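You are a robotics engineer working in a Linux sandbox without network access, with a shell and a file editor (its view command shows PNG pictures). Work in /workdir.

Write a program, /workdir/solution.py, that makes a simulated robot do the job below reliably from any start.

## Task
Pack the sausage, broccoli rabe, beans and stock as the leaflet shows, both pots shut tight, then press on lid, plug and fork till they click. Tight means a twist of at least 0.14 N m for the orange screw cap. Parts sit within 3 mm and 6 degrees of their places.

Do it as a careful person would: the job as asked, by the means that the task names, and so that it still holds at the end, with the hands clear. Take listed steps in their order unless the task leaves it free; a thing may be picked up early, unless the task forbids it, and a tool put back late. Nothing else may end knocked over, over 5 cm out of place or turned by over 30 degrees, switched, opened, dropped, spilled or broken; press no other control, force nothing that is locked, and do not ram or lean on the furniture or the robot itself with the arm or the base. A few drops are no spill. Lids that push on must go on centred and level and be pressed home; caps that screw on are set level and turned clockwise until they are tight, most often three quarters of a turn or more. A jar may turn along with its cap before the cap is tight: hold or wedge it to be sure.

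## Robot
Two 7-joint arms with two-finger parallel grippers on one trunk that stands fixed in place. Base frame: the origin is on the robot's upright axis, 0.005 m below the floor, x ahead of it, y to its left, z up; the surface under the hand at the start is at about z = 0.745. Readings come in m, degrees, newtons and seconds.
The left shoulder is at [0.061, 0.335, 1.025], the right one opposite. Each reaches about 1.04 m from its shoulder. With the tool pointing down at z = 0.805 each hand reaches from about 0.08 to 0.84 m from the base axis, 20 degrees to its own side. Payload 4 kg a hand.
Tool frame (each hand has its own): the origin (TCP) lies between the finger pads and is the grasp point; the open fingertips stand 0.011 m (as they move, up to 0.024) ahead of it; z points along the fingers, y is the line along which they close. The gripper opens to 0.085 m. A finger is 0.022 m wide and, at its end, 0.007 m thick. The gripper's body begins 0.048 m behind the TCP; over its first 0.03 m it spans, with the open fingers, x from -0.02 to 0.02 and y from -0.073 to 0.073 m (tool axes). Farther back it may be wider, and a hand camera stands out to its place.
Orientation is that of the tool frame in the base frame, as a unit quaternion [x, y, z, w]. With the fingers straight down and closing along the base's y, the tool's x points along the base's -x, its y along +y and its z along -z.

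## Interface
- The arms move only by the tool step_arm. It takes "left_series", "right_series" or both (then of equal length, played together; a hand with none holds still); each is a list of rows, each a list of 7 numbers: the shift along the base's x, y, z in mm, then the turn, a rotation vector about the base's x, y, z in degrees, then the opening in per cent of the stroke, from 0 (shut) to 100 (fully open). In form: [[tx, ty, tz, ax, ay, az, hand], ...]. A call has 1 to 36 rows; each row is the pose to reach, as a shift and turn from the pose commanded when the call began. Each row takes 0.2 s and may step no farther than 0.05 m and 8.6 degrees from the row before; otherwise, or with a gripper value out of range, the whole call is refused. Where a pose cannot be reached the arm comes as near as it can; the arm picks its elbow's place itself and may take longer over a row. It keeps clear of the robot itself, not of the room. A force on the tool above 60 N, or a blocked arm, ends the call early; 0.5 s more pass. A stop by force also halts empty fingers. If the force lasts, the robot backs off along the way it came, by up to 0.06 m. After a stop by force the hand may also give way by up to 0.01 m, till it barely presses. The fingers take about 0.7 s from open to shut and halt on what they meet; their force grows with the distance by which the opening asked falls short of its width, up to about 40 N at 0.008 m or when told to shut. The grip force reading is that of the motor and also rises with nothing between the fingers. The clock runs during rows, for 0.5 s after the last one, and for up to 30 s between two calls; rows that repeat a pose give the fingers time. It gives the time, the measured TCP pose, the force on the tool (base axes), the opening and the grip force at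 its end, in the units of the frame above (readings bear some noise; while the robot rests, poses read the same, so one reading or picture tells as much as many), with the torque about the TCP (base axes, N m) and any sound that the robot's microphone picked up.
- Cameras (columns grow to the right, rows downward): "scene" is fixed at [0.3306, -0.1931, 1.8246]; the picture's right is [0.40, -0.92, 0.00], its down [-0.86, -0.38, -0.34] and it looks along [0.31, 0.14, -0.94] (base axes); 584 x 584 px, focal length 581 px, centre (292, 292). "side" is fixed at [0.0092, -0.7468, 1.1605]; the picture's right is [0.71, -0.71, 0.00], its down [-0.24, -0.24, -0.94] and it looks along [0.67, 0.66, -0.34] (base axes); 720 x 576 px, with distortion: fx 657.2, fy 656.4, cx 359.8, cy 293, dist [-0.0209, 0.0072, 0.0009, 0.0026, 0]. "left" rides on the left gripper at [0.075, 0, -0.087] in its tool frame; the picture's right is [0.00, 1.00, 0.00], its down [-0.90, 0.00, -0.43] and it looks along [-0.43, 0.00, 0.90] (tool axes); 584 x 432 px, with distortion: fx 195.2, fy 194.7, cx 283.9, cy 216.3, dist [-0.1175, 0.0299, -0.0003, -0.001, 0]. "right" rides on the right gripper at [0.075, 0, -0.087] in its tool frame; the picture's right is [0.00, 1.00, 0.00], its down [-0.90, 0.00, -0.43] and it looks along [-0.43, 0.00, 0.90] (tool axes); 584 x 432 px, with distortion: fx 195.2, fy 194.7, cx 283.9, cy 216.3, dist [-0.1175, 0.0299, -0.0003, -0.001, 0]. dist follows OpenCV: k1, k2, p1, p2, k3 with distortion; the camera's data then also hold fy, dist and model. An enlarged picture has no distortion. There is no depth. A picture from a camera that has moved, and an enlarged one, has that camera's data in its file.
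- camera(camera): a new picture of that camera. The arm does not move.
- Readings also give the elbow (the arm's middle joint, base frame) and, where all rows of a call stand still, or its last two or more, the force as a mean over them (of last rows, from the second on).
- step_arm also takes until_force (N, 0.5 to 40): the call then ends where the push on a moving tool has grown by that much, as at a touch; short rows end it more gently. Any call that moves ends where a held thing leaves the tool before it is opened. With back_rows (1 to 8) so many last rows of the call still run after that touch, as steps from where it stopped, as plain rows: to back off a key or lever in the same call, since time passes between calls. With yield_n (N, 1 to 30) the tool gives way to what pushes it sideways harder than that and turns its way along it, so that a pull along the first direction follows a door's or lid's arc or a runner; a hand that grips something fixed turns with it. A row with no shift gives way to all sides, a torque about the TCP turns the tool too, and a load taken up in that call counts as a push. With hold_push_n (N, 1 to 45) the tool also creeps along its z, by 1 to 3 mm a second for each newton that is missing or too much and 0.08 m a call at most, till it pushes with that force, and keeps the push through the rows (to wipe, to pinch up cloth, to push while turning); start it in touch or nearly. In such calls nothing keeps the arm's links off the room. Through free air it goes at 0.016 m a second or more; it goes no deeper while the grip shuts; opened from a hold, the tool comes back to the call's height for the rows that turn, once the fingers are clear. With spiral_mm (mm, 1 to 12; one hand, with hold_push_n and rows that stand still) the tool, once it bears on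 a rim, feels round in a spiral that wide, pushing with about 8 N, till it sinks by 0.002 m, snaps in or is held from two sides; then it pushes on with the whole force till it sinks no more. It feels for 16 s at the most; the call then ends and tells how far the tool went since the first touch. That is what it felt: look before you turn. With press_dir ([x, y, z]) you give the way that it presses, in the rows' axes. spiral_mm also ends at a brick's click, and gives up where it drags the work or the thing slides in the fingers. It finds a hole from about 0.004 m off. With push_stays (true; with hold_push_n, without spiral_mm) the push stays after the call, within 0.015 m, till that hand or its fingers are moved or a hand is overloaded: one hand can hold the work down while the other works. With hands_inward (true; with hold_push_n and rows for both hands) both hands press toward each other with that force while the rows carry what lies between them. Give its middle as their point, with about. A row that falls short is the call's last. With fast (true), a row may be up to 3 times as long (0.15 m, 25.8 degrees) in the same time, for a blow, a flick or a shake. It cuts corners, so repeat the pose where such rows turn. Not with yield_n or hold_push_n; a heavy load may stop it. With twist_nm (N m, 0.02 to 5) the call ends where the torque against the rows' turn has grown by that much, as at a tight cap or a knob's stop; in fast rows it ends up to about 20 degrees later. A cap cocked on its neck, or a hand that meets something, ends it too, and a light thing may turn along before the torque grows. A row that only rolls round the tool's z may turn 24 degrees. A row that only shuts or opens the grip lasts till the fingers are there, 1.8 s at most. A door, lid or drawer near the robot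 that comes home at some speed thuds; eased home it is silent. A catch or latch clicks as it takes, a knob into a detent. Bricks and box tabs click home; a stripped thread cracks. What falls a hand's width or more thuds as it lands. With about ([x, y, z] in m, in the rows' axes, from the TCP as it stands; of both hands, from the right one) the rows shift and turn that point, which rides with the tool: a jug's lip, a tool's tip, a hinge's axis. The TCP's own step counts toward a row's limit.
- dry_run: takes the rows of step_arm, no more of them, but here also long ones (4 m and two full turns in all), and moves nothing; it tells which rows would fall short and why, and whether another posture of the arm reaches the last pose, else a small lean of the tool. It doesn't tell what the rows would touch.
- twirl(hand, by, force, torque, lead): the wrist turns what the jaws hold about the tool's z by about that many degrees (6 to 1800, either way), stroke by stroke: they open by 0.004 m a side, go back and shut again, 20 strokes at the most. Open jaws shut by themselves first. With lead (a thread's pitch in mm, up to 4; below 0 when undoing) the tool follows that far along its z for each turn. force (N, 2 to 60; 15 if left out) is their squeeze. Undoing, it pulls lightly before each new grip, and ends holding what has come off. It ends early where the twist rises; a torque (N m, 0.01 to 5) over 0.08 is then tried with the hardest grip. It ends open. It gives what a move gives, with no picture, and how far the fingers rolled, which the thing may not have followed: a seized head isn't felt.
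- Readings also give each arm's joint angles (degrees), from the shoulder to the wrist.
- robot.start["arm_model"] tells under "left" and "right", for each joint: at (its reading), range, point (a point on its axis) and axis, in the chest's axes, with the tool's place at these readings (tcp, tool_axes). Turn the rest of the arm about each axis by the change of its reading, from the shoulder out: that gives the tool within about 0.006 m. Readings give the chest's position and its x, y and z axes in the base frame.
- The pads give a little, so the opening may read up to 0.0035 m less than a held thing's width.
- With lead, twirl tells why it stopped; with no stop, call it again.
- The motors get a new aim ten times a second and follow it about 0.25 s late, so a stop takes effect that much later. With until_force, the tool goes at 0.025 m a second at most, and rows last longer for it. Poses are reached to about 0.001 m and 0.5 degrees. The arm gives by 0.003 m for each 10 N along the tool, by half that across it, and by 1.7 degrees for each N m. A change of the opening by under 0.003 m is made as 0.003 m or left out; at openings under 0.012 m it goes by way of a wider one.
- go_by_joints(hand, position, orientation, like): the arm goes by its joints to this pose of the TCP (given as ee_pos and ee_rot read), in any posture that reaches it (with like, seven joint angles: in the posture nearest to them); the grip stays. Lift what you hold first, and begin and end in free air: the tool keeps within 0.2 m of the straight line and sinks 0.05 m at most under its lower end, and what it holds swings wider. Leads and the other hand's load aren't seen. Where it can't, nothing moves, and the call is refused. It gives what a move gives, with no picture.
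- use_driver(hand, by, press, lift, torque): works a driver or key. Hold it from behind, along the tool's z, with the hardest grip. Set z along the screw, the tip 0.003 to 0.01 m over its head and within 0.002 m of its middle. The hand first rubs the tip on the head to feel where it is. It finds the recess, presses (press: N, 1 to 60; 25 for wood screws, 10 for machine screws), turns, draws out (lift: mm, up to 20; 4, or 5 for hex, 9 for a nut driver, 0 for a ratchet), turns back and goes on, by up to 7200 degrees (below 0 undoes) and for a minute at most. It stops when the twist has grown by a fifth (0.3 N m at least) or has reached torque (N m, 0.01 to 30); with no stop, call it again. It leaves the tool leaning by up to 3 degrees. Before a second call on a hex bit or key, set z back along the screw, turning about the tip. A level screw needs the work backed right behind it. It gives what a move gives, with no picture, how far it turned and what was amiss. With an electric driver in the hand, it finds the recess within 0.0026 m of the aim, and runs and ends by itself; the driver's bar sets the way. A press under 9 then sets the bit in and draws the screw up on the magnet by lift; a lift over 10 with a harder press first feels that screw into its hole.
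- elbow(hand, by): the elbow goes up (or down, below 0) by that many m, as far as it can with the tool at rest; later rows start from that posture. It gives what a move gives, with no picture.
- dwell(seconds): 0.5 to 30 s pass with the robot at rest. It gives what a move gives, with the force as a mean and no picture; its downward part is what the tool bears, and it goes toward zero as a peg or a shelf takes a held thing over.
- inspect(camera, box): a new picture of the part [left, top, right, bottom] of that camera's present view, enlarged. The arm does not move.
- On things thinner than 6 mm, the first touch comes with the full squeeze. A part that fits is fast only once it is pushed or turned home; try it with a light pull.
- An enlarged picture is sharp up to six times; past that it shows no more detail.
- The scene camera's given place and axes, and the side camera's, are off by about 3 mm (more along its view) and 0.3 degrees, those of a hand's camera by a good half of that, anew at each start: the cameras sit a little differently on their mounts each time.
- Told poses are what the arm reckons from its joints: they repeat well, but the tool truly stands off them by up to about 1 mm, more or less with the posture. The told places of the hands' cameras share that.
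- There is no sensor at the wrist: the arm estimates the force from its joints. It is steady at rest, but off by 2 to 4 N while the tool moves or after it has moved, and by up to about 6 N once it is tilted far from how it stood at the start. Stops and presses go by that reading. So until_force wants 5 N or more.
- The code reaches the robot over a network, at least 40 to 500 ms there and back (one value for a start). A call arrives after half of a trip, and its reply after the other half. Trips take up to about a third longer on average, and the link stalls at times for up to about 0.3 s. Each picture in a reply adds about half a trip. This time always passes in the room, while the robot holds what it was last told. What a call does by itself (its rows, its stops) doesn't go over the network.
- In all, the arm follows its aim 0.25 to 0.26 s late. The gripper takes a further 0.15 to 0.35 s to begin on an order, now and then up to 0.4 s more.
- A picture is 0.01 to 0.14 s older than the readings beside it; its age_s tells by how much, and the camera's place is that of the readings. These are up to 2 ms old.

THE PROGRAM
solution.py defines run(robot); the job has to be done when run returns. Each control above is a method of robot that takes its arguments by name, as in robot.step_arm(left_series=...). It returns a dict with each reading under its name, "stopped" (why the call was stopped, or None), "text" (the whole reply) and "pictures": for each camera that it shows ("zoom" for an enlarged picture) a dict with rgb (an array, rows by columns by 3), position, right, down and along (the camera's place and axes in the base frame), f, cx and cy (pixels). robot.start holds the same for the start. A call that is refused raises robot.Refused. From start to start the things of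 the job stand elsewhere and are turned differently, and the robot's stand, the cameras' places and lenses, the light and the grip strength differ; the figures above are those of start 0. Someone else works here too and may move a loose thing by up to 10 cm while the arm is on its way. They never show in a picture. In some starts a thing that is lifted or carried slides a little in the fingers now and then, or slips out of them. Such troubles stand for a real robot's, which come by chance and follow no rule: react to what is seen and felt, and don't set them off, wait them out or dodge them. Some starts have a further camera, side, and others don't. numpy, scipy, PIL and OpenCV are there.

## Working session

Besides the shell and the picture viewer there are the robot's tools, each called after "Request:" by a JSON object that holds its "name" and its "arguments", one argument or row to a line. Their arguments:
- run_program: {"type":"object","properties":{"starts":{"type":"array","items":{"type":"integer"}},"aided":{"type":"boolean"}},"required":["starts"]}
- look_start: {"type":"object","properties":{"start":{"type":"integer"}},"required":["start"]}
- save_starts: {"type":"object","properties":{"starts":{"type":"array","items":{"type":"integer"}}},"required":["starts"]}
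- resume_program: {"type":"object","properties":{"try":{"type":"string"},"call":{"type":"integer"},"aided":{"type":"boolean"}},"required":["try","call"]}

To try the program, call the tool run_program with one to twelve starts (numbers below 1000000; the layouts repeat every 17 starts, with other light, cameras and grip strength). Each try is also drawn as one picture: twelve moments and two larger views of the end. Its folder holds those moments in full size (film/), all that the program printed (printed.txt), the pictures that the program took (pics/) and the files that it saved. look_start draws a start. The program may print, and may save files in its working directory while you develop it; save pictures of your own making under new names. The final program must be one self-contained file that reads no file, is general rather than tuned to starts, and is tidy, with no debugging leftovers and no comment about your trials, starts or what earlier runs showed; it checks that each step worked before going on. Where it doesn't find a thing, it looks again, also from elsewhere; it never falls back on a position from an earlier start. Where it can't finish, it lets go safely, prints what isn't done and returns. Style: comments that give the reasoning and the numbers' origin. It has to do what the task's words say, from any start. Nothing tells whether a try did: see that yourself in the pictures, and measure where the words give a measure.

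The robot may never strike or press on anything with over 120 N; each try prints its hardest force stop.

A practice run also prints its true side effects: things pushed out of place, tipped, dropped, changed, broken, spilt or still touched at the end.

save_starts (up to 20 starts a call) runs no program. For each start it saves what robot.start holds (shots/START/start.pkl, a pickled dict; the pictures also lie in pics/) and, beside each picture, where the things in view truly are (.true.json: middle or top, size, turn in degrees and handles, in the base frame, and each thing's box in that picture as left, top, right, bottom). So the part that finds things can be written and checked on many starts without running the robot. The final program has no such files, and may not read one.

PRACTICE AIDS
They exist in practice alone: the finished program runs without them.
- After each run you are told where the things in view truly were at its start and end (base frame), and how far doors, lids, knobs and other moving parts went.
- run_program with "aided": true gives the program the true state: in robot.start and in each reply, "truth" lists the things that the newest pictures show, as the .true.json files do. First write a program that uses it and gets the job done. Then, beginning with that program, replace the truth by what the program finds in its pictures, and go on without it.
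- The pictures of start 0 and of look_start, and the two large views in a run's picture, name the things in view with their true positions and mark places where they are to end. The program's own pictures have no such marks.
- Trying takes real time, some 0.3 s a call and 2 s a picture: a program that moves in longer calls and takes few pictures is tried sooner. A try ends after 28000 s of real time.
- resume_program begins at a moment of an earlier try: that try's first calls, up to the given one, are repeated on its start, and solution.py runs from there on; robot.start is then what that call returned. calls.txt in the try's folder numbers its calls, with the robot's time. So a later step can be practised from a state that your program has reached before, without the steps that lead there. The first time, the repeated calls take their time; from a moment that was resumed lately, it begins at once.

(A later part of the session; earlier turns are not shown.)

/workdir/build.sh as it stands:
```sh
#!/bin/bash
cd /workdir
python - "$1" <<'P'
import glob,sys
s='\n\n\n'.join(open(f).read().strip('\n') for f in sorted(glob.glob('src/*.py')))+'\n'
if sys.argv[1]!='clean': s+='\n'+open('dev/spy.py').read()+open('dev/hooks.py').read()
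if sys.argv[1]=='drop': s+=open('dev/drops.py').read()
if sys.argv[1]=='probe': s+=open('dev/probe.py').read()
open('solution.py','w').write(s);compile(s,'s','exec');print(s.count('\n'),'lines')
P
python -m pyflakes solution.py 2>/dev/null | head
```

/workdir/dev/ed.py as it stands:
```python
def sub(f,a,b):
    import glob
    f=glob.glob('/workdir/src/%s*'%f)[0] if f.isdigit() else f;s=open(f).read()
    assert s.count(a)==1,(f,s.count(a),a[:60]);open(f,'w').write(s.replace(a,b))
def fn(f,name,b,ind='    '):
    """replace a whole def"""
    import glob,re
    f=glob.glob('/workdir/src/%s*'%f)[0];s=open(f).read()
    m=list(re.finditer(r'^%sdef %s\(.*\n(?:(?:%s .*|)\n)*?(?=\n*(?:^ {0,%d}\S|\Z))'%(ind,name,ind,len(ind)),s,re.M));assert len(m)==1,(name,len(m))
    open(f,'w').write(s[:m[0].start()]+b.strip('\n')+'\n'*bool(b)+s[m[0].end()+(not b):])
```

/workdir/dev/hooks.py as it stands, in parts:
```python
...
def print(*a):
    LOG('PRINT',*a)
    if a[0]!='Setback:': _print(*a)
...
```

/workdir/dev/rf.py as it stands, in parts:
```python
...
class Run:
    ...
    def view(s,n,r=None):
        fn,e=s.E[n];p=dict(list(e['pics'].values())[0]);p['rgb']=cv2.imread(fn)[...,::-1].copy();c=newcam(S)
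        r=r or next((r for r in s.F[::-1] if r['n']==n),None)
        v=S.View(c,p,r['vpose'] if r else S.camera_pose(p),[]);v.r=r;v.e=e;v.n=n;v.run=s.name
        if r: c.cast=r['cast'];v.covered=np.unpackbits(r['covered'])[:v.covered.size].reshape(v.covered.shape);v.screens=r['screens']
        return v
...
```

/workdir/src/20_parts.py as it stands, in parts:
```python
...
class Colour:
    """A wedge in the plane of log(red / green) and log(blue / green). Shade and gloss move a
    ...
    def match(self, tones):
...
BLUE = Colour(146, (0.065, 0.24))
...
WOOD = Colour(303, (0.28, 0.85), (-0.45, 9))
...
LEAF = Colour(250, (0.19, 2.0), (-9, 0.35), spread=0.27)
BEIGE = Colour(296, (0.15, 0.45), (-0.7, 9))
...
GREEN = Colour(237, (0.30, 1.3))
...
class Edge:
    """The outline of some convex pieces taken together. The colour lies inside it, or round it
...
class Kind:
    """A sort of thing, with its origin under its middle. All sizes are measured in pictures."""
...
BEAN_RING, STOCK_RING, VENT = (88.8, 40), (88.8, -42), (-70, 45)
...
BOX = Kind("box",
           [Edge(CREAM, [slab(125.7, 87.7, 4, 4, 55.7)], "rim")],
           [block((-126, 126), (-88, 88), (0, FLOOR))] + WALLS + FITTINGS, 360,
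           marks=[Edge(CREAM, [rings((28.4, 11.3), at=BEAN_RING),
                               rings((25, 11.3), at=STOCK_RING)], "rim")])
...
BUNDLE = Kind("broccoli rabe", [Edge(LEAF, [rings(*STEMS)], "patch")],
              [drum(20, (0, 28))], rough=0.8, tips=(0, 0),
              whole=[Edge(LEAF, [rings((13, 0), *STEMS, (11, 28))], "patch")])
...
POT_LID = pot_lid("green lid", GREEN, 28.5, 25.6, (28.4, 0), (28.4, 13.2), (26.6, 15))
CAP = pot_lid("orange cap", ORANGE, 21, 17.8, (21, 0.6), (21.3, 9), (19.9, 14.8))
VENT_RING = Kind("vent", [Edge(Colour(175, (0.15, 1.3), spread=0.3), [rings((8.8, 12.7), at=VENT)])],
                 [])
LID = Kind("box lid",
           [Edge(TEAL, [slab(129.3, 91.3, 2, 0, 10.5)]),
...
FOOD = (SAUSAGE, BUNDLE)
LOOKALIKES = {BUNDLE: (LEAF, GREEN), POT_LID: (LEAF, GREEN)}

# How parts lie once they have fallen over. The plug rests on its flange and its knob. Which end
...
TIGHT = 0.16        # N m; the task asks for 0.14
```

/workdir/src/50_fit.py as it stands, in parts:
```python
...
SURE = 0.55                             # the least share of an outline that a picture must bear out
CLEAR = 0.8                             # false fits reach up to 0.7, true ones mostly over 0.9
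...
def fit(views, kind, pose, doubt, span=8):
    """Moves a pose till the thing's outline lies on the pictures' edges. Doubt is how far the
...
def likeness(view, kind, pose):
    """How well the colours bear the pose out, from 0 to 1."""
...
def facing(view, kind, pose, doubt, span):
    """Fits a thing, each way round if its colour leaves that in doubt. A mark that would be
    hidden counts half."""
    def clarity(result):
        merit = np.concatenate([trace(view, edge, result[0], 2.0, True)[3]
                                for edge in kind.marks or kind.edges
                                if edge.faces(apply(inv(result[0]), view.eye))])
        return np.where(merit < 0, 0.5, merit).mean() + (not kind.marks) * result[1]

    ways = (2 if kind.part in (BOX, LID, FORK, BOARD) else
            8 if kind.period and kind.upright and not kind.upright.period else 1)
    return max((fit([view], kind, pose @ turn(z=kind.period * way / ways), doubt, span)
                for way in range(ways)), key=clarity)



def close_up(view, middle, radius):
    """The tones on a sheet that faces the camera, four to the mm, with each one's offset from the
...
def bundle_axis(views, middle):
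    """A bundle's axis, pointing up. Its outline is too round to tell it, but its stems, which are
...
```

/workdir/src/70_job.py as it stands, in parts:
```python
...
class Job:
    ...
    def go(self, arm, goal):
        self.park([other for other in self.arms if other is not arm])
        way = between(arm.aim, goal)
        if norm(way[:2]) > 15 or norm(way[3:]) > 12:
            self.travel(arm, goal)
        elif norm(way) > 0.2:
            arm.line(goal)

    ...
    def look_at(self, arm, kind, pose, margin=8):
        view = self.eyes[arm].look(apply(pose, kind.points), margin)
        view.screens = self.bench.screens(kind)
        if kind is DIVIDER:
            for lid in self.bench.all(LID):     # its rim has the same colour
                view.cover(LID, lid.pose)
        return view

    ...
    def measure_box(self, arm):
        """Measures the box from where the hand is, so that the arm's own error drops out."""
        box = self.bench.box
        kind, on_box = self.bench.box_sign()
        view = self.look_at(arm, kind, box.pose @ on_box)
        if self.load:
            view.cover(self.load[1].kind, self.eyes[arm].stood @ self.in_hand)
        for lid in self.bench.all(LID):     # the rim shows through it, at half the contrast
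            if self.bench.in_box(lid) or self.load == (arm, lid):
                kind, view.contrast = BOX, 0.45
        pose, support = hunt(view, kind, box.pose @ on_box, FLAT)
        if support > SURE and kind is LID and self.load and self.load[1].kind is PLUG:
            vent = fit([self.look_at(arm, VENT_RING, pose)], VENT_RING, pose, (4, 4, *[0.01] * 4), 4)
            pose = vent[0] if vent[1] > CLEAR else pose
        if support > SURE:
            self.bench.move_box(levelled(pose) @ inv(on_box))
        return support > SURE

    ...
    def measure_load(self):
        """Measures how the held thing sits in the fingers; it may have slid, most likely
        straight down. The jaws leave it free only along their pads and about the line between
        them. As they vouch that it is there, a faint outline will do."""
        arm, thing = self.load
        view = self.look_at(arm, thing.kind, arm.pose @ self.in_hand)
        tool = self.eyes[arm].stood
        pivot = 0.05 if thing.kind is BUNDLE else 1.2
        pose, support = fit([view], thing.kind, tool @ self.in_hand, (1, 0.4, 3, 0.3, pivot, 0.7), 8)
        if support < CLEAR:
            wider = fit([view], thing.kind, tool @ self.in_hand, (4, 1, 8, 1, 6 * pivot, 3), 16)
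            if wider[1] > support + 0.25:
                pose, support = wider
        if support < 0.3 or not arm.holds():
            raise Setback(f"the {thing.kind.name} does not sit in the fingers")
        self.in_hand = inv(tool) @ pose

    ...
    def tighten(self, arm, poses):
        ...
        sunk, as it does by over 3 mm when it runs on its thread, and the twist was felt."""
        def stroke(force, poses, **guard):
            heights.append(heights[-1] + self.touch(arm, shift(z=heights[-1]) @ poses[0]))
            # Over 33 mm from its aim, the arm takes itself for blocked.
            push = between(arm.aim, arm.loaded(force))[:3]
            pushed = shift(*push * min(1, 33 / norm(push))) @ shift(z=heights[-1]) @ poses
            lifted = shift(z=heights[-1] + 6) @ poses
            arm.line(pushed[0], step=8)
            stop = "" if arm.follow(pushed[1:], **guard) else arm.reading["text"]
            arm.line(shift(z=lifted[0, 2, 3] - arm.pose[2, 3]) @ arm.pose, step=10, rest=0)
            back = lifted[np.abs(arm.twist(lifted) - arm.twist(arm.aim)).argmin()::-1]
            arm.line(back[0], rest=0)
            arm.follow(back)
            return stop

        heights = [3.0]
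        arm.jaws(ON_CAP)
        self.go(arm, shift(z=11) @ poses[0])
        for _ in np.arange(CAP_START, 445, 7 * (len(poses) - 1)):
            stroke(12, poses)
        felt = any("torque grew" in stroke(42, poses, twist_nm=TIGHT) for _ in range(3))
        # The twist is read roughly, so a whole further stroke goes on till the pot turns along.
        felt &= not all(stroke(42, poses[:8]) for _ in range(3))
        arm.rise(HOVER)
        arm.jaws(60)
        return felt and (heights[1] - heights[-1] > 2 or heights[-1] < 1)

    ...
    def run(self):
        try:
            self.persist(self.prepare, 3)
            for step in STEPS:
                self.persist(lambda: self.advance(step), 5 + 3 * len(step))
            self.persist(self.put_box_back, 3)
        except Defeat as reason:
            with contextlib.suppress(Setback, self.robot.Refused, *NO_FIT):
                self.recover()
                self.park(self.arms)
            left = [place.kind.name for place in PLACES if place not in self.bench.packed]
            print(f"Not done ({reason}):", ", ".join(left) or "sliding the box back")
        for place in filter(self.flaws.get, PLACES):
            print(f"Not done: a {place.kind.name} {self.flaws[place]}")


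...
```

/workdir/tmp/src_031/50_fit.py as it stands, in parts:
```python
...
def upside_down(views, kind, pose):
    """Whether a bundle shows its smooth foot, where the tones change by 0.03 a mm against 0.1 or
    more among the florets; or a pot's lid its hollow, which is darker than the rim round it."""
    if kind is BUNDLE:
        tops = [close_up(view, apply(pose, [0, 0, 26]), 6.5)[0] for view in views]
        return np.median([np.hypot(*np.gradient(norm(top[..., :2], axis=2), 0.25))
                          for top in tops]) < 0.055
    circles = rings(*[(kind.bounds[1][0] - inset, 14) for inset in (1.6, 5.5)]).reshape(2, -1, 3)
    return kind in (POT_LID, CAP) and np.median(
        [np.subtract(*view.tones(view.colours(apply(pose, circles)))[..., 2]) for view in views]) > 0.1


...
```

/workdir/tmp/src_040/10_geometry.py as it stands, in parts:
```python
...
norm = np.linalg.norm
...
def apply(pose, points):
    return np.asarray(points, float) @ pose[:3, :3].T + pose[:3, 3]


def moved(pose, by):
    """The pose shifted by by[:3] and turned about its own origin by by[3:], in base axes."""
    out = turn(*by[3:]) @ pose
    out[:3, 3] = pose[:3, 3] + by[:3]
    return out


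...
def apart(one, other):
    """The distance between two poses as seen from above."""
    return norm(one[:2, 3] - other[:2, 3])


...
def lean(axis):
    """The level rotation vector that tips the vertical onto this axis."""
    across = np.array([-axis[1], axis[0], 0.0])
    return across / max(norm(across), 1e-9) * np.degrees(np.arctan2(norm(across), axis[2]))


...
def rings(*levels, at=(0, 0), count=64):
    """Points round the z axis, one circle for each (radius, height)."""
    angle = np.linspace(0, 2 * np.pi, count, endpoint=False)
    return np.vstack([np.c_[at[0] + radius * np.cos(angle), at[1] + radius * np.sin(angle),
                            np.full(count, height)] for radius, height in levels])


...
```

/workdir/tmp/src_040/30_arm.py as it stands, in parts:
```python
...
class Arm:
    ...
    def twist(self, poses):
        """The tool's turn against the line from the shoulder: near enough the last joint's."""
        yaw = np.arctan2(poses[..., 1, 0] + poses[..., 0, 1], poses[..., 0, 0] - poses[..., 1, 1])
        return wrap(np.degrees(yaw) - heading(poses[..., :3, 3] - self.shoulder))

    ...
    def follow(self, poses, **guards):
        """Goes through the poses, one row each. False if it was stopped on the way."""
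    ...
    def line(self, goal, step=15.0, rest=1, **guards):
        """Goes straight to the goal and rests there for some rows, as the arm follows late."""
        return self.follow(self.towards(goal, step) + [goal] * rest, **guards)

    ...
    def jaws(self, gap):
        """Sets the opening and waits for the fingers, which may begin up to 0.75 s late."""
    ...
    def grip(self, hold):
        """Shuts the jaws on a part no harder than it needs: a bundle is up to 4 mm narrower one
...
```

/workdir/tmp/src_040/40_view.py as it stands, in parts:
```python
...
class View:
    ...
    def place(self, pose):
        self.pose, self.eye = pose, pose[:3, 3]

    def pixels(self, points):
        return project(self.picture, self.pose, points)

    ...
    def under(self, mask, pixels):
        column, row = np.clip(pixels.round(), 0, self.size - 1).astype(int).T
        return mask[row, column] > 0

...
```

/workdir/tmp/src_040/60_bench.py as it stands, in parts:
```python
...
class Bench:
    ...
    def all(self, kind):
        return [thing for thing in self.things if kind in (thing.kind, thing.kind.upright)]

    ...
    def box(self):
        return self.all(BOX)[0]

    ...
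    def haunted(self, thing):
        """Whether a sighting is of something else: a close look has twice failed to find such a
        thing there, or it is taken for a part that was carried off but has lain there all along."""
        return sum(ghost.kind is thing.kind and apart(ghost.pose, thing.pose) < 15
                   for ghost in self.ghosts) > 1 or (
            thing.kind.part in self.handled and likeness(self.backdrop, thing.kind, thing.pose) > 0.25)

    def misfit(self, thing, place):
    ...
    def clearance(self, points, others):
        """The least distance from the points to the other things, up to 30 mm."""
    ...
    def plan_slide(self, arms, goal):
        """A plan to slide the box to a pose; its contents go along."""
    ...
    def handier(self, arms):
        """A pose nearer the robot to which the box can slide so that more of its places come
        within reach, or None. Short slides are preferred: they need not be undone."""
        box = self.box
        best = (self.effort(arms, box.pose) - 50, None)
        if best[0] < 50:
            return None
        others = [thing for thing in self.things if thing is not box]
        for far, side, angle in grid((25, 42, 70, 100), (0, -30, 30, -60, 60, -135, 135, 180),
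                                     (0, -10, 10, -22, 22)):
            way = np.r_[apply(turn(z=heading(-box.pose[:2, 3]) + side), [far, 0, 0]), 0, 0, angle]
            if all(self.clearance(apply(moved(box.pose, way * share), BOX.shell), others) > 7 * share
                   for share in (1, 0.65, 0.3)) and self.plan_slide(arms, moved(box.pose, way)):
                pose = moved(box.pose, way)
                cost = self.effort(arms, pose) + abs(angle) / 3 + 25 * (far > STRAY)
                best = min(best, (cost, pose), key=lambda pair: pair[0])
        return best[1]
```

```bash
cd /workdir/dev && cat > _e.py <<'E'
from ed import *
sub('70','if wider[1] > support + 0.25:','if wider[1] > support + 0.15:')
sub('70','''        if support > SURE:
            self.scene.error''','''        if support > 0.4:       # the rim is faint from so far, but it is known to be there
            self.scene.error''')
sub('70','''        def stroke(force, poses, **guard):
            heights.append''','''        def stroke(force, poses, **guard):
            """Gives how far the fingers turned, and whether the twist stopped them."""
            heights.append''')
sub('70','''            back = lifted[np.abs(arm.twist(lifted) - arm.twist(arm.aim)).argmin()::-1]
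            arm.line(back[0], rest=0)
            arm.follow(back)
            return stop
''','''            reached = np.abs(arm.twist(lifted) - arm.twist(arm.aim)).argmin()
            arm.line(lifted[reached], rest=0)
            arm.follow(lifted[reached::-1])
            return 7 * reached, "torque grew" in stop
''')
sub('70','''        felt = any("torque grew" in stroke(42, poses, twist_nm=TIGHT) for _ in range(3))
        # The twist is read roughly, so a whole further stroke goes on till the pot turns along.
        felt &= not all(stroke(42, poses[:8]) for _ in range(3))
''','''        felt = any(stroke(42, poses, twist_nm=TIGHT)[1] for _ in range(3))
        # The twist is read roughly. It rises over the thread's last 30 degrees, so the cap is
        # turned by that much more; 10 degrees of each stroke only wind up the arm and the pads.
        further = itertools.accumulate(stroke(42, poses[:8])[0] - 10 for _ in range(5))
        felt &= any(angle > 35 for angle in further)
''')
sub('70','''print(f"Not done: a {place.kind.name} {self.flaws[place]}")''','''print(f"Not done: the {place.kind.name} {self.flaws[place]}")''')
sub('50','''key=clarity)



def close_up''','''key=clarity)


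def close_up''')
sub('20','''LOOKALIKES = {BUNDLE: (LEAF, GREEN), POT_LID: (LEAF, GREEN)}
''','''# The colours of the things that a part may be mistaken for, where that is more than its own.
LOOKALIKES = {BUNDLE: (LEAF, GREEN), POT_LID: (LEAF, GREEN)}
''')
sub('20','''VENT_RING = Kind("vent", [Edge(Colour(175, (0.15, 1.3), spread=0.3), [rings((8.8, 12.7), at=VENT)])],
                 [])
''','''# The ring round the lid's vent tells the lid's ends apart, and shows where the plug has to go.
VENT_RING = Kind("vent",
                 [Edge(Colour(175, (0.15, 1.3), spread=0.3), [rings((8.8, 12.7), at=VENT)])], [])
''')
E
python _e.py; cd ..; cat src/10_geometry.py src/30_arm.py; awk 'length>100{print FILENAME":"FNR": "length}' src/*.py
```

```text
"""Pack the supper box as its leaflet shows.

Order: dividers, sausages, broccoli rabe, both pots, the pots' lids, then the box lid, plug and
fork. Every part goes the same way: it is found by colour and shape, its outline is fitted in
close pictures of a hand camera, a grip is planned that suits both its spot and its place, it is
measured again in the fingers, set down by feel, and looked at once the fingers are off it.

Units are millimetres, degrees and newtons. A pose is a 4 x 4 matrix.
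"""
import contextlib
import copy
import itertools
import re
from dataclasses import dataclass, replace
from functools import cached_property, lru_cache

import cv2
import numpy as np
from scipy.spatial import KDTree
from scipy.spatial.transform import Rotation


class Setback(Exception):
    """A step did not go as planned; it may be tried again after a fresh look."""


class Defeat(Exception):
    """The job can't be finished."""


# ------------------------------------------------------------------------------------ geometry

inv = np.linalg.inv
norm = np.linalg.norm


def shift(x=0.0, y=0.0, z=0.0):
    pose = np.eye(4)
    pose[:3, 3] = x, y, z
    return pose


def turn(x=0.0, y=0.0, z=0.0):
    """The pose that turns by this rotation vector."""
    pose = np.eye(4)
    pose[:3, :3] = cv2.Rodrigues(np.radians(np.array([x, y, z], float)))[0]
    return pose


def apply(pose, points):
    return np.asarray(points, float) @ pose[:3, :3].T + pose[:3, 3]


def moved(pose, by):
    """The pose shifted by by[:3] and turned about its own origin by by[3:], in base axes."""
    out = turn(*by[3:]) @ pose
    out[:3, 3] = pose[:3, 3] + by[:3]
    return out


def between(start, end):
    """The shift and turn that take one pose to another: the inverse of moved."""
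    spin = Rotation.from_matrix(end[:3, :3] @ start[:3, :3].T).as_rotvec(degrees=True)
    return np.r_[end[:3, 3] - start[:3, 3], spin]


def apart(one, other):
    """The distance between two poses as seen from above."""
    return norm(one[:2, 3] - other[:2, 3])


def wrap(angle, period=360):
    return (angle + period / 2) % period - period / 2


def heading(vector):
    return np.degrees(np.arctan2(vector[..., 1], vector[..., 0]))


def lean(axis):
    """The level rotation vector that tips the vertical onto this axis."""
    across = np.array([-axis[1], axis[0], 0.0])
    return across / max(norm(across), 1e-9) * np.degrees(np.arctan2(norm(across), axis[2]))


def tilt(pose):
    return np.degrees(np.arctan2(norm(pose[:2, 2]), pose[2, 2]))


def levelled(pose):
    return moved(pose, np.r_[0, 0, 0, -lean(pose[:3, 2])])


def grid(xs, ys, zs):
    return np.array(list(itertools.product(xs, ys, zs)), float)


def rings(*levels, at=(0, 0), count=64):
    """Points round the z axis, one circle for each (radius, height)."""
    angle = np.linspace(0, 2 * np.pi, count, endpoint=False)
    return np.vstack([np.c_[at[0] + radius * np.cos(angle), at[1] + radius * np.sin(angle),
                            np.full(count, height)] for radius, height in levels])


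def slab(half_x, half_y, corner, *heights):
    """Points round a rectangle with rounded corners, at each height."""
    circles = rings(*[(corner, height) for height in heights], count=12)
    return np.vstack([circles + [x * (half_x - corner), y * (half_y - corner), 0]
                      for x in (-1, 1) for y in (-1, 1)])


def block(xs, ys, zs, corner=0.0):
    """A solid: middle, half sizes and the radius of its upright edges."""
    ends = np.array([xs, ys, zs], float)
    return np.r_[ends.mean(1), np.ptp(ends, axis=1) / 2, corner]


def drum(radius, zs, at=(0, 0)):
    return block(at[0] + np.array([-radius, radius]), at[1] + np.array([-radius, radius]), zs,
                 radius)


def distance(points, solids):
    """From each point to the nearest of the solids; below zero inside one."""
    solids = np.asarray(solids)
    corner = solids[:, 6]
    beyond = np.abs(points[:, None] - solids[:, :3]) - solids[:, 3:6]

    def joined(a, b):
        return np.hypot(np.maximum(a, 0), np.maximum(b, 0)) + np.minimum(np.maximum(a, b), 0)

    level = joined(beyond[..., 0] + corner, beyond[..., 1] + corner) - corner
    return joined(level, beyond[..., 2]).min(1)
# ---------------------------------------------------------------------------------------- arms

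DOWN = turn(x=180)          # fingers straight down, camera toward +x
STROKE = 85.0
PAD_HALF = 11.0             # half a finger's width
PAD_THICK = 7.5
WRIST = 309.6               # from the wrist's centre to the TCP, by the arm model
SPAN = (252.0, 729.0)       # shoulder to wrist with the elbow just inside its range of 2..145
TWIST_LIMIT = 160.0         # the last joint stops at 175
BEND_LIMIT = 108.0          # the wrist bends to 117
UPPER_ARM, FOREARM = 420.8, 314.3


def tip_ahead(gap):
    """How far the fingertips stand ahead of the TCP: they swing on 57.5 mm links, from 11 mm
    when open to 24 mm when shut."""
    return np.sqrt(57.5 ** 2 - (gap / 2 - 5.7) ** 2) - 33.0


def hand_pieces(gap):
    """The corners of the gripper's convex pieces in the tool frame, as its camera shows them:
    a pad, its narrower back, and the knuckle that flares out from 38 mm above the tip."""
    tip, inner = tip_ahead(gap), gap / 2
    finger = [grid((-PAD_HALF, PAD_HALF), (inner, inner + PAD_THICK), (tip, tip - 37.5)),
              grid((-7.5, 7.5), (inner + PAD_THICK, inner + 13.3), (tip - 6.5, tip - 38)),
              np.vstack([grid((-13.5, 13.5), (inner + 2, inner + 13.3), [tip - 38]),
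                         grid((-13.5, 13.5), (inner + 2, inner + 31.5), [tip - 48])]),
              np.vstack([grid((-20, 20), (inner + 2, inner + 31.5), [tip - 48]),
                         grid((-20, 20), (5, max(63, inner + 31.5)), [-80])])]
    return finger + [piece * [1, -1, 1] for piece in finger] + [
        grid((-20, 20), (-40, 40), (-48, -80))]


@lru_cache(maxsize=None)
def hand_points(gap):
    """Points on the hand for clearance checks: close enough on the fingers that no rib of the
    box fits between two of them, sparser on the palm, the wrist and the camera."""
    points = []
    for piece in hand_pieces(gap):
        for a, b in itertools.combinations(range(8), 2):
            if a ^ b in (1, 2, 4):
                low = min(piece[a, 2], piece[b, 2]) > tip_ahead(gap) - 49
                count = int(norm(piece[a] - piece[b]) / (3.5 if low else 12)) + 2
                points.append(np.linspace(piece[a], piece[b], count))
    camera = grid((-23, 0, 23), (-23, 0, 23), (2, -26))
    points += [rings((40, -78), (48, -130), (48, -190), (48, -250), count=10),
               apply(shift(75, 0, -87) @ turn(y=-25.5), camera)]
    return np.unique(np.vstack(points).round(2), axis=0)


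class Arm:
    """One arm. It keeps the commanded pose, because rows count from that and not from the
    measured one."""

    def __init__(self, robot, side):
        self.robot, self.side = robot, side
        self.reading = robot.start
        self.aim, self.opening = self.pose, min(self.gap, STROKE)
        self.clicks = 0
        self.hold = None        # how the jaws last shut on a part
        self.outward = outward = 1 if side == "left" else -1
        self.shoulder = np.array([60.0, 330.0 * outward, 1024.7])
        # Beside the trunk the arm hides nothing of the table from the scene camera.
        self.home = shift(250, 650 * outward, 1000) @ turn(z=60 * outward) @ DOWN

    def read(self, name):
        return np.array(self.reading[f"{self.side}_{name}"], float)

    @property
    def pose(self):
        pose = shift(*self.read("ee_pos") * 1000)
        pose[:3, :3] = Rotation.from_quat(self.read("ee_rot")).as_matrix()
        return pose

    @property
    def gap(self):
        return float(self.read("finger_gap")) * 1000

    @property
    def force(self):
        return self.read("wrist_force")

    def twist(self, poses):
        """The tool's turn against the line from the shoulder: near enough the last joint's."""
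        yaw = np.arctan2(poses[..., 1, 0] + poses[..., 0, 1], poses[..., 0, 0] - poses[..., 1, 1])
        return wrap(np.degrees(yaw) - heading(poses[..., :3, 3] - self.shoulder))

    def polar(self, pose):
        """Azimuth, radius and height about the shoulder, then the tool's lean and twist."""
        offset = pose[:2, 3] - self.shoulder[:2]
        tipped = lean(apply(turn(z=-heading(offset)), -pose[:3, 2]))
        return np.r_[heading(offset), norm(offset), pose[2, 3], tipped[:2], self.twist(pose)]

    def from_polar(self, azimuth, radius, height, lean_x, lean_y, twist):
        return (shift(*self.shoulder[:2]) @ turn(z=azimuth) @ shift(radius, 0, height)
                @ turn(lean_x, lean_y) @ turn(z=twist) @ DOWN)

    def wrist(self, poses):
        return poses[..., :3, 3] - WRIST * poses[..., :3, 2] - self.shoulder

    def reaches(self, poses, rise=0.0, spare=0.0):
        """Whether each pose, and the one that much above it, can be had with the elbow up."""
        wrist = self.wrist(poses)
        spans = norm([wrist, wrist + [0, 0, rise]], axis=-1)
        span = np.clip(spans[0], *SPAN)[..., None]
        along = wrist / span
        up = np.array([0, 0, 1.0]) - along[..., 2:] * along
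        cos = (FOREARM ** 2 + span ** 2 - UPPER_ARM ** 2) / (2 * FOREARM * span)
        forearm = cos * along - np.sqrt(1 - cos ** 2) * up / norm(up, axis=-1, keepdims=True)
        return (((spans > SPAN[0] + spare) & (spans < SPAN[1] - spare)).all(0)
                & ((forearm * poses[..., :3, 2]).sum(-1) > np.cos(np.radians(BEND_LIMIT)))
                & (np.abs(self.twist(poses)) < TWIST_LIMIT - spare))

    def within_reach(self, pose):
        """The pose, drawn level toward the shoulder or away from it as far as the arm needs."""
        wrist = self.wrist(pose)
        span = np.clip(norm(wrist), SPAN[0] + 2, SPAN[1] - 2)
        level = np.sqrt(span ** 2 - wrist[2] ** 2)
        return shift(*wrist[:2] * (level / norm(wrist[:2]) - 1)) @ pose

    def follow(self, poses, **guards):
        """Goes through the poses, one row each. False if it was stopped on the way."""
        for first in range(0, len(poses), 24):      # keeps a call's turn under half a circle
            some = poses[first:first + 24]
            rows = [[*map(float, between(self.aim, pose)), float(self.opening / STROKE * 100)]
                    for pose in some]
            self.reading = self.robot.step_arm(**{f"{self.side}_series": rows}, **guards)
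            text = self.reading["text"]
            self.clicks += bool(re.search("^heard.*(snap|click)", text, re.MULTILINE))
            if self.reading["stopped"] or "out of reach" in text:
                self.aim = self.pose
                return False
            self.aim = some[-1]
        return True

    def towards(self, goal, step):
        way = between(self.aim, goal)
        count = int(max(norm(way[:3]) / step, norm(way[3:]) / 7)) + 1
        return [moved(self.aim, way * (row + 1) / count) for row in range(count)]

    def line(self, goal, step=15.0, rest=1, **guards):
        """Goes straight to the goal and rests there for some rows, as the arm follows late."""
        return self.follow(self.towards(goal, step) + [goal] * rest, **guards)

    def route(self, goal, height, inward=0.0):
        """Poses up to the height, round the shoulder and down to the goal, bowed inward by that
        much. Going by azimuth and twist keeps the last joint off its stop; starting and ending
        softly keeps open pots calm."""
        start, end = self.polar(self.aim), self.polar(goal)
        if abs(start[5]) > 140 and start[5] * self.outward * self.read("joint angles")[6] > 0:
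            start[5] -= 360 * np.sign(start[5])     # the joint is wound the other way round
        corners = np.array([start, start, end, end])
        corners[1:3, 2] = np.maximum(corners[1:3, 2], height)
        poses = []
        for a, b, bow in zip(corners, corners[1:], (0, inward, 0)):
            way = b - a
            length = norm([np.radians(way[0]) * max(a[1], b[1]), abs(way[1]) + np.pi * bow, way[2]])
            angle = abs(way[0] + way[5]) + norm(way[3:5]) + abs(way[0]) * np.radians(
                max(norm(a[3:5]), norm(b[3:5])))
            if length > 0.5 or angle > 0.2:
                speed = np.convolve(np.ones(int(max(length / 40, angle / 6.5)) + 1), np.ones(3))
                for share in np.cumsum(speed) / speed.sum():
                    polar = a + way * share
                    polar[1] -= bow * np.sin(np.pi * share)
                    poses.append(self.within_reach(self.from_polar(*polar)))
        return poses + [goal] * 2

    def lower(self, goal, slow):
        """Straight down to the goal or to a touch, the last stretch at 7 mm a second so that the
        touch is gentle. 6 N is just above what the force reading strays by."""
        slow = np.clip(self.aim[2, 3] - goal[2, 3], 0, slow)
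        poses = [shift(z=height) @ goal for height in np.arange(0, slow, 1.4)[::-1]]
        return self.follow(self.towards(shift(z=slow) @ goal, 5) + poses + [goal], until_force=6.0)

    def rise(self, by):
        return self.line(self.within_reach(shift(z=by) @ self.aim))

    def loaded(self, force):
        """The aim that makes the tool, now just touching, push down with about that force.
        The arm gives by 1 mm for each newton at 870 mm from the shoulder and less nearer in. It
        also gives outward; aiming a third as far inward keeps the box from sliding."""
        azimuth, radius = self.polar(self.aim)[:2]
        depth = force * radius / 870
        return shift(*apply(turn(z=azimuth), [-0.33 * depth, 0, -depth])) @ self.aim

    def push(self, force):
        """Pushes what the jaws hold down, then eases off where it has got to."""
        start = self.aim
        self.line(self.loaded(force), step=4)
        self.line(shift(z=min(self.pose[2, 3] - start[2, 3], 0)) @ start, step=8)

    def press(self, force):
        """One push, too short for the arm to take itself for blocked, and back to a bare touch."""
        start, way = self.aim, between(self.aim, self.loaded(force))
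        shares = (0.15, 0.35, 0.55, 0.8, 1, 1, 0.6, 0.3, 0.1, 0)
        if not self.follow([moved(start, way * share) for share in shares]):
            self.line(start)

    def jaws(self, gap):
        """Sets the opening and waits for the fingers, which may begin up to 0.75 s late."""
        gap = min(gap, STROKE)
        if abs(gap - self.opening) < 0.1:
            return
        self.opening = gap
        self.follow([self.aim] * 3)
        for _ in range(4):
            before = self.gap
            if abs(before - gap) < 1 and self.read("gripper_force") < 3:
                break
            self.follow([self.aim])
            if abs(self.gap - before) < 0.4:
                break

    def grip(self, hold):
        """Shuts the jaws on a part no harder than it needs: a bundle is up to 4 mm narrower one
        way than another. The jaws make no step under 3 mm, so each new try starts from open."""
        self.hold = hold
        for tighter in (0, 1.3, 2.6) if hold.squeeze else (0,):
            if tighter:
                self.jaws(hold.free)
            self.jaws(hold.squeeze - tighter)
            if self.read("gripper_force") > 4.6:
                break
        if not self.holds():
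            self.jaws(hold.free)
        return self.holds()

    def holds(self):
        return (max(0.87 * self.hold.width - 1.5, 0.6) < self.gap < self.hold.width + 5.5
                and self.read("gripper_force") > 2)

    def raise_elbow(self):
        """Turning the tool lets the elbow sink sideways; the reach checks assume it is up."""
        if abs(self.read("joint angles")[2]) > 20 and apart(self.aim, self.home) > 20:
            self.reading = self.robot.elbow(hand=self.side, by=0.3)

    def unwind(self):
        """At home: back to the plain posture, shoulder forward and elbow up, if there is a way.
        A move by the joints swings the hand about, so it is made nowhere else."""
        with contextlib.suppress(self.robot.Refused):
            self.reading = self.robot.go_by_joints(
                hand=self.side, position=(self.home[:3, 3] / 1000).tolist(),
                orientation=Rotation.from_matrix(self.home[:3, :3]).as_quat().tolist(),
                like=[-60.0 * self.outward, 11.0, 0.0, 103.0, 0.0, 66.0, 0.0])
            self.aim = self.pose if self.reading["stopped"] else self.home
src/20_parts.py:162: 101
src/20_parts.py:189: 101
src/50_fit.py:266: 104
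src/60_bench.py:127: 103
src/60_bench.py:298: 104
src/60_bench.py:469: 102
src/60_bench.py:511: 101
src/70_job.py:53: 102
src/70_job.py:210: 101
src/70_job.py:255: 105
src/70_job.py:268: 101
src/70_job.py:625: 101
```

```bash
cd /workdir && awk 'length>100{print FILENAME":"FNR; print; getline; print}' src/*.py
```

```text
src/20_parts.py:162
             [Edge(BEIGE, [rings((24, 0.7), (23.3, 29.1))]), Edge(BEIGE, [rings((25, 36))], "line")],
             [drum(25.5, (0, 36))], rough=0.3)
src/20_parts.py:189
           + [block((x - 4, x + 4), (y - 2, y + 2), (0, 24)) for x in (-40, 20) for y in (-43, -61)],
           360, marks=VENT_RING.edges)
src/50_fit.py:266
        leans = [(0, 0, 0)] + [apply(turn(z=side), [0, slope, 0]) for slope in (25, 50) * any(kind.tips)
                               for side in range(0, 360, 90 if all(kind.tips) else 180)]
src/60_bench.py:127
            thing.kind.part in self.handled and likeness(self.backdrop, thing.kind, thing.pose) > 0.25)

src/60_bench.py:298
        return ((np.maximum(WOOD.match(tones) * (foot[:, 2] > self.level + 6), BLUE.match(tones)) > 0.3)
                | view.under(view.covered, view.pixels(foot))).mean() > 0.95
src/60_bench.py:469
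        plans = [Plan(grip.cost + abs(arm.twist(take @ grip.pose)) / 60, arm, grip, take, leave, goal)
                 for grip, arm in itertools.product(grips(kind, True), arms)
src/60_bench.py:511
            if all(self.clearance(apply(moved(box.pose, way * share), BOX.shell), others) > 7 * share
                   for share in (1, 0.65, 0.3)) and self.plan_slide(arms, moved(box.pose, way)):
src/70_job.py:53
                                point[2] + height, 0, pitch, 0) for pitch in (-25, -10, 10, -40, -50)]
        self.go(arm, next((pose for pose in poses if arm.reaches(pose)),
src/70_job.py:210
            vent = fit([self.look_at(arm, VENT_RING, pose)], VENT_RING, pose, (4, 4, *[0.01] * 4), 4)
            pose = vent[0] if vent[1] > CLEAR else pose
src/70_job.py:255
            thing.odd |= kind is BUNDLE and norm(lean(bundle_axis([view], apply(pose, [0, 0, 14])))) > 11
            if self.bench.settle([view], thing, support):
src/70_job.py:268
        pose, support = fit([view], thing.kind, tool @ self.in_hand, (1, 0.4, 3, 0.3, pivot, 0.7), 8)
        if support < CLEAR:
src/70_job.py:625
                arm.jaws(max(arm.opening, arm.gap + 4) if arm.opening < arm.gap - 1 else arm.opening)
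                arm.rise(short)
```

```bash
cd /workdir/dev && cat > _e.py <<'E'
from ed import *
sub('20','''(23.3, 29.1))]), Edge(BEIGE, [rings((25, 36))], "line")],''','''(23.3, 29.1))]),
              Edge(BEIGE, [rings((25, 36))], "line")],''')
sub('20','''(0, 24)) for x in (-40, 20) for y in (-43, -61)],''','''(0, 24))        # the fork's clips
              for x in (-40, 20) for y in (-43, -61)],''')
sub('50','''[0, slope, 0]) for slope in (25, 50) * any(kind.tips)
''','''[0, slope, 0])
                               for slope in (25, 50) * any(kind.tips)
''')
sub('60','''        return sum(ghost.kind is thing.kind and apart(ghost.pose, thing.pose) < 15
                   for ghost in self.ghosts) > 1 or (
            thing.kind.part in self.handled and likeness(self.backdrop, thing.kind, thing.pose) > 0.25)
''','''        misses = sum(ghost.kind is thing.kind and apart(ghost.pose, thing.pose) < 15
                     for ghost in self.ghosts)
        return misses > 1 or (thing.kind.part in self.handled
                              and likeness(self.backdrop, thing.kind, thing.pose) > 0.25)
''')
sub('60','''        return ((np.maximum(WOOD.match(tones) * (foot[:, 2] > self.level + 6), BLUE.match(tones)) > 0.3)
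                | view.under(view.covered, view.pixels(foot))).mean() > 0.95
''','''        ground = np.maximum(WOOD.match(tones) * (foot[:, 2] > self.level + 6), BLUE.match(tones))
        return ((ground > 0.3) | view.under(view.covered, view.pixels(foot))).mean() > 0.95
''')
sub('60','''abs(arm.twist(take @ grip.pose)) / 60, arm, grip, take, leave, goal)
''','''abs(arm.twist(take @ grip.pose)) / 60,
                      arm, grip, take, leave, goal)
''')
sub('60','''            if all(self.clearance(apply(moved(box.pose, way * share), BOX.shell), others) > 7 * share
                   for share in (1, 0.65, 0.3)) and self.plan_slide(arms, moved(box.pose, way)):
                pose = moved(box.pose, way)
''','''            pose = moved(box.pose, way)
            if all(self.clearance(apply(moved(box.pose, way * part), BOX.shell), others) > 7 * part
                   for part in (1, 0.65, 0.3)) and self.plan_slide(arms, pose):
''')
sub('70','''                                point[2] + height, 0, pitch, 0) for pitch in (-25, -10, 10, -40, -50)]
''','''                                point[2] + height, 0, pitch, 0)
                 for pitch in (-25, -10, 10, -40, -50)]
''')
sub('70','''            vent = fit([self.look_at(arm, VENT_RING, pose)], VENT_RING, pose, (4, 4, *[0.01] * 4), 4)
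''','''            view = self.look_at(arm, VENT_RING, pose)
            vent = fit([view], VENT_RING, pose, (4, 4, *[0.01] * 4), 4)
''')
sub('70','''            thing.odd |= kind is BUNDLE and norm(lean(bundle_axis([view], apply(pose, [0, 0, 14])))) > 11
''','''            if kind is BUNDLE:
                thing.odd |= norm(lean(bundle_axis([view], apply(pose, [0, 0, 14])))) > 11
''')
sub('70','''        pivot = 0.05 if thing.kind is BUNDLE else 1.2
        pose, support = fit([view], thing.kind, tool @ self.in_hand, (1, 0.4, 3, 0.3, pivot, 0.7), 8)
        if support < CLEAR:
            wider = fit([view], thing.kind, tool @ self.in_hand, (4, 1, 8, 1, 6 * pivot, 3), 16)
''','''        guess, pivot = tool @ self.in_hand, 0.05 if thing.kind is BUNDLE else 1.2
        pose, support = fit([view], thing.kind, guess, (1, 0.4, 3, 0.3, pivot, 0.7), 8)
        if support < CLEAR:
            wider = fit([view], thing.kind, guess, (4, 1, 8, 1, 6 * pivot, 3), 16)
''')
sub('70','''                arm.jaws(max(arm.opening, arm.gap + 4) if arm.opening < arm.gap - 1 else arm.opening)
''','''                if arm.opening < arm.gap - 1:       # the jaws are shut on something
                    arm.jaws(arm.gap + 4)
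''')
E
python _e.py; cd ..; awk 'length>100{print FILENAME":"FNR": "length}' src/*.py; ./build.sh dev; rm -rf tmp/src_041; cp -r src tmp/src_041; cat dev/spy.py; df -h /workdir | tail -1; du -sh runs
```

```text
2546 lines
# ---- development wrapper
import pickle as _pk, time as _time, traceback as _tb, builtins as _bi
_log=open('log.txt','w')
def LOG(*a): _bi.print('%5.0f'%_Spy.t,*[np.round(x,1).tolist() if isinstance(x,np.ndarray) else round(float(x),2) if isinstance(x,(float,np.floating)) else x for x in a],file=_log,flush=True)
class _Spy:
    t=0;truth=None;me=None
    def __init__(s,r): s.r=r;s.start=r.start;s.Refused=r.Refused;s.n=0;s.last=r.start;s.f=open('spy.pkl','wb');_Spy.me=s;s.tag=''
    def __getattr__(s,name):
        def call(**k):
            try: o=getattr(s.r,name)(**k)
            except s.r.Refused as e: LOG('REFUSED',name,str(e)[:200]);raise
            s.n+=1
            if 'left_ee_pos' in o:
                s.last=o;_Spy.t=o['time_s']
                x=[l.split('; the commanded')[0] for l in o['text'].split('\n') if not l.startswith(('left_','right_','chest','time_s','stops so')) and 'joints allow' not in l and 'as much as was asked' not in l and l]
                if x: LOG('   #%d'%s.n,name,x)
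            _pk.dump(dict(n=s.n,name=name,tag=s.tag,args=k,text=o['text'],truth=o.get('truth'),pics={c:{a:b for a,b in p.items() if a!='rgb'} for c,p in (o.get('pictures') or {}).items()},reading={a:b for a,b in s.last.items() if a.startswith(('left_','right_','time'))}),s.f);s.f.flush()
            if o.get('truth') and o.get('pictures'): _Spy.truth=o['truth']
            return o
        return call
_run=run
def run(robot):
    try: _run(_Spy(robot))
    except Exception: LOG('CRASH',_tb.format_exc())
    LOG('cpu',_time.process_time())
/dev/vda        252G   15G   67G  18% /
13G	runs
```

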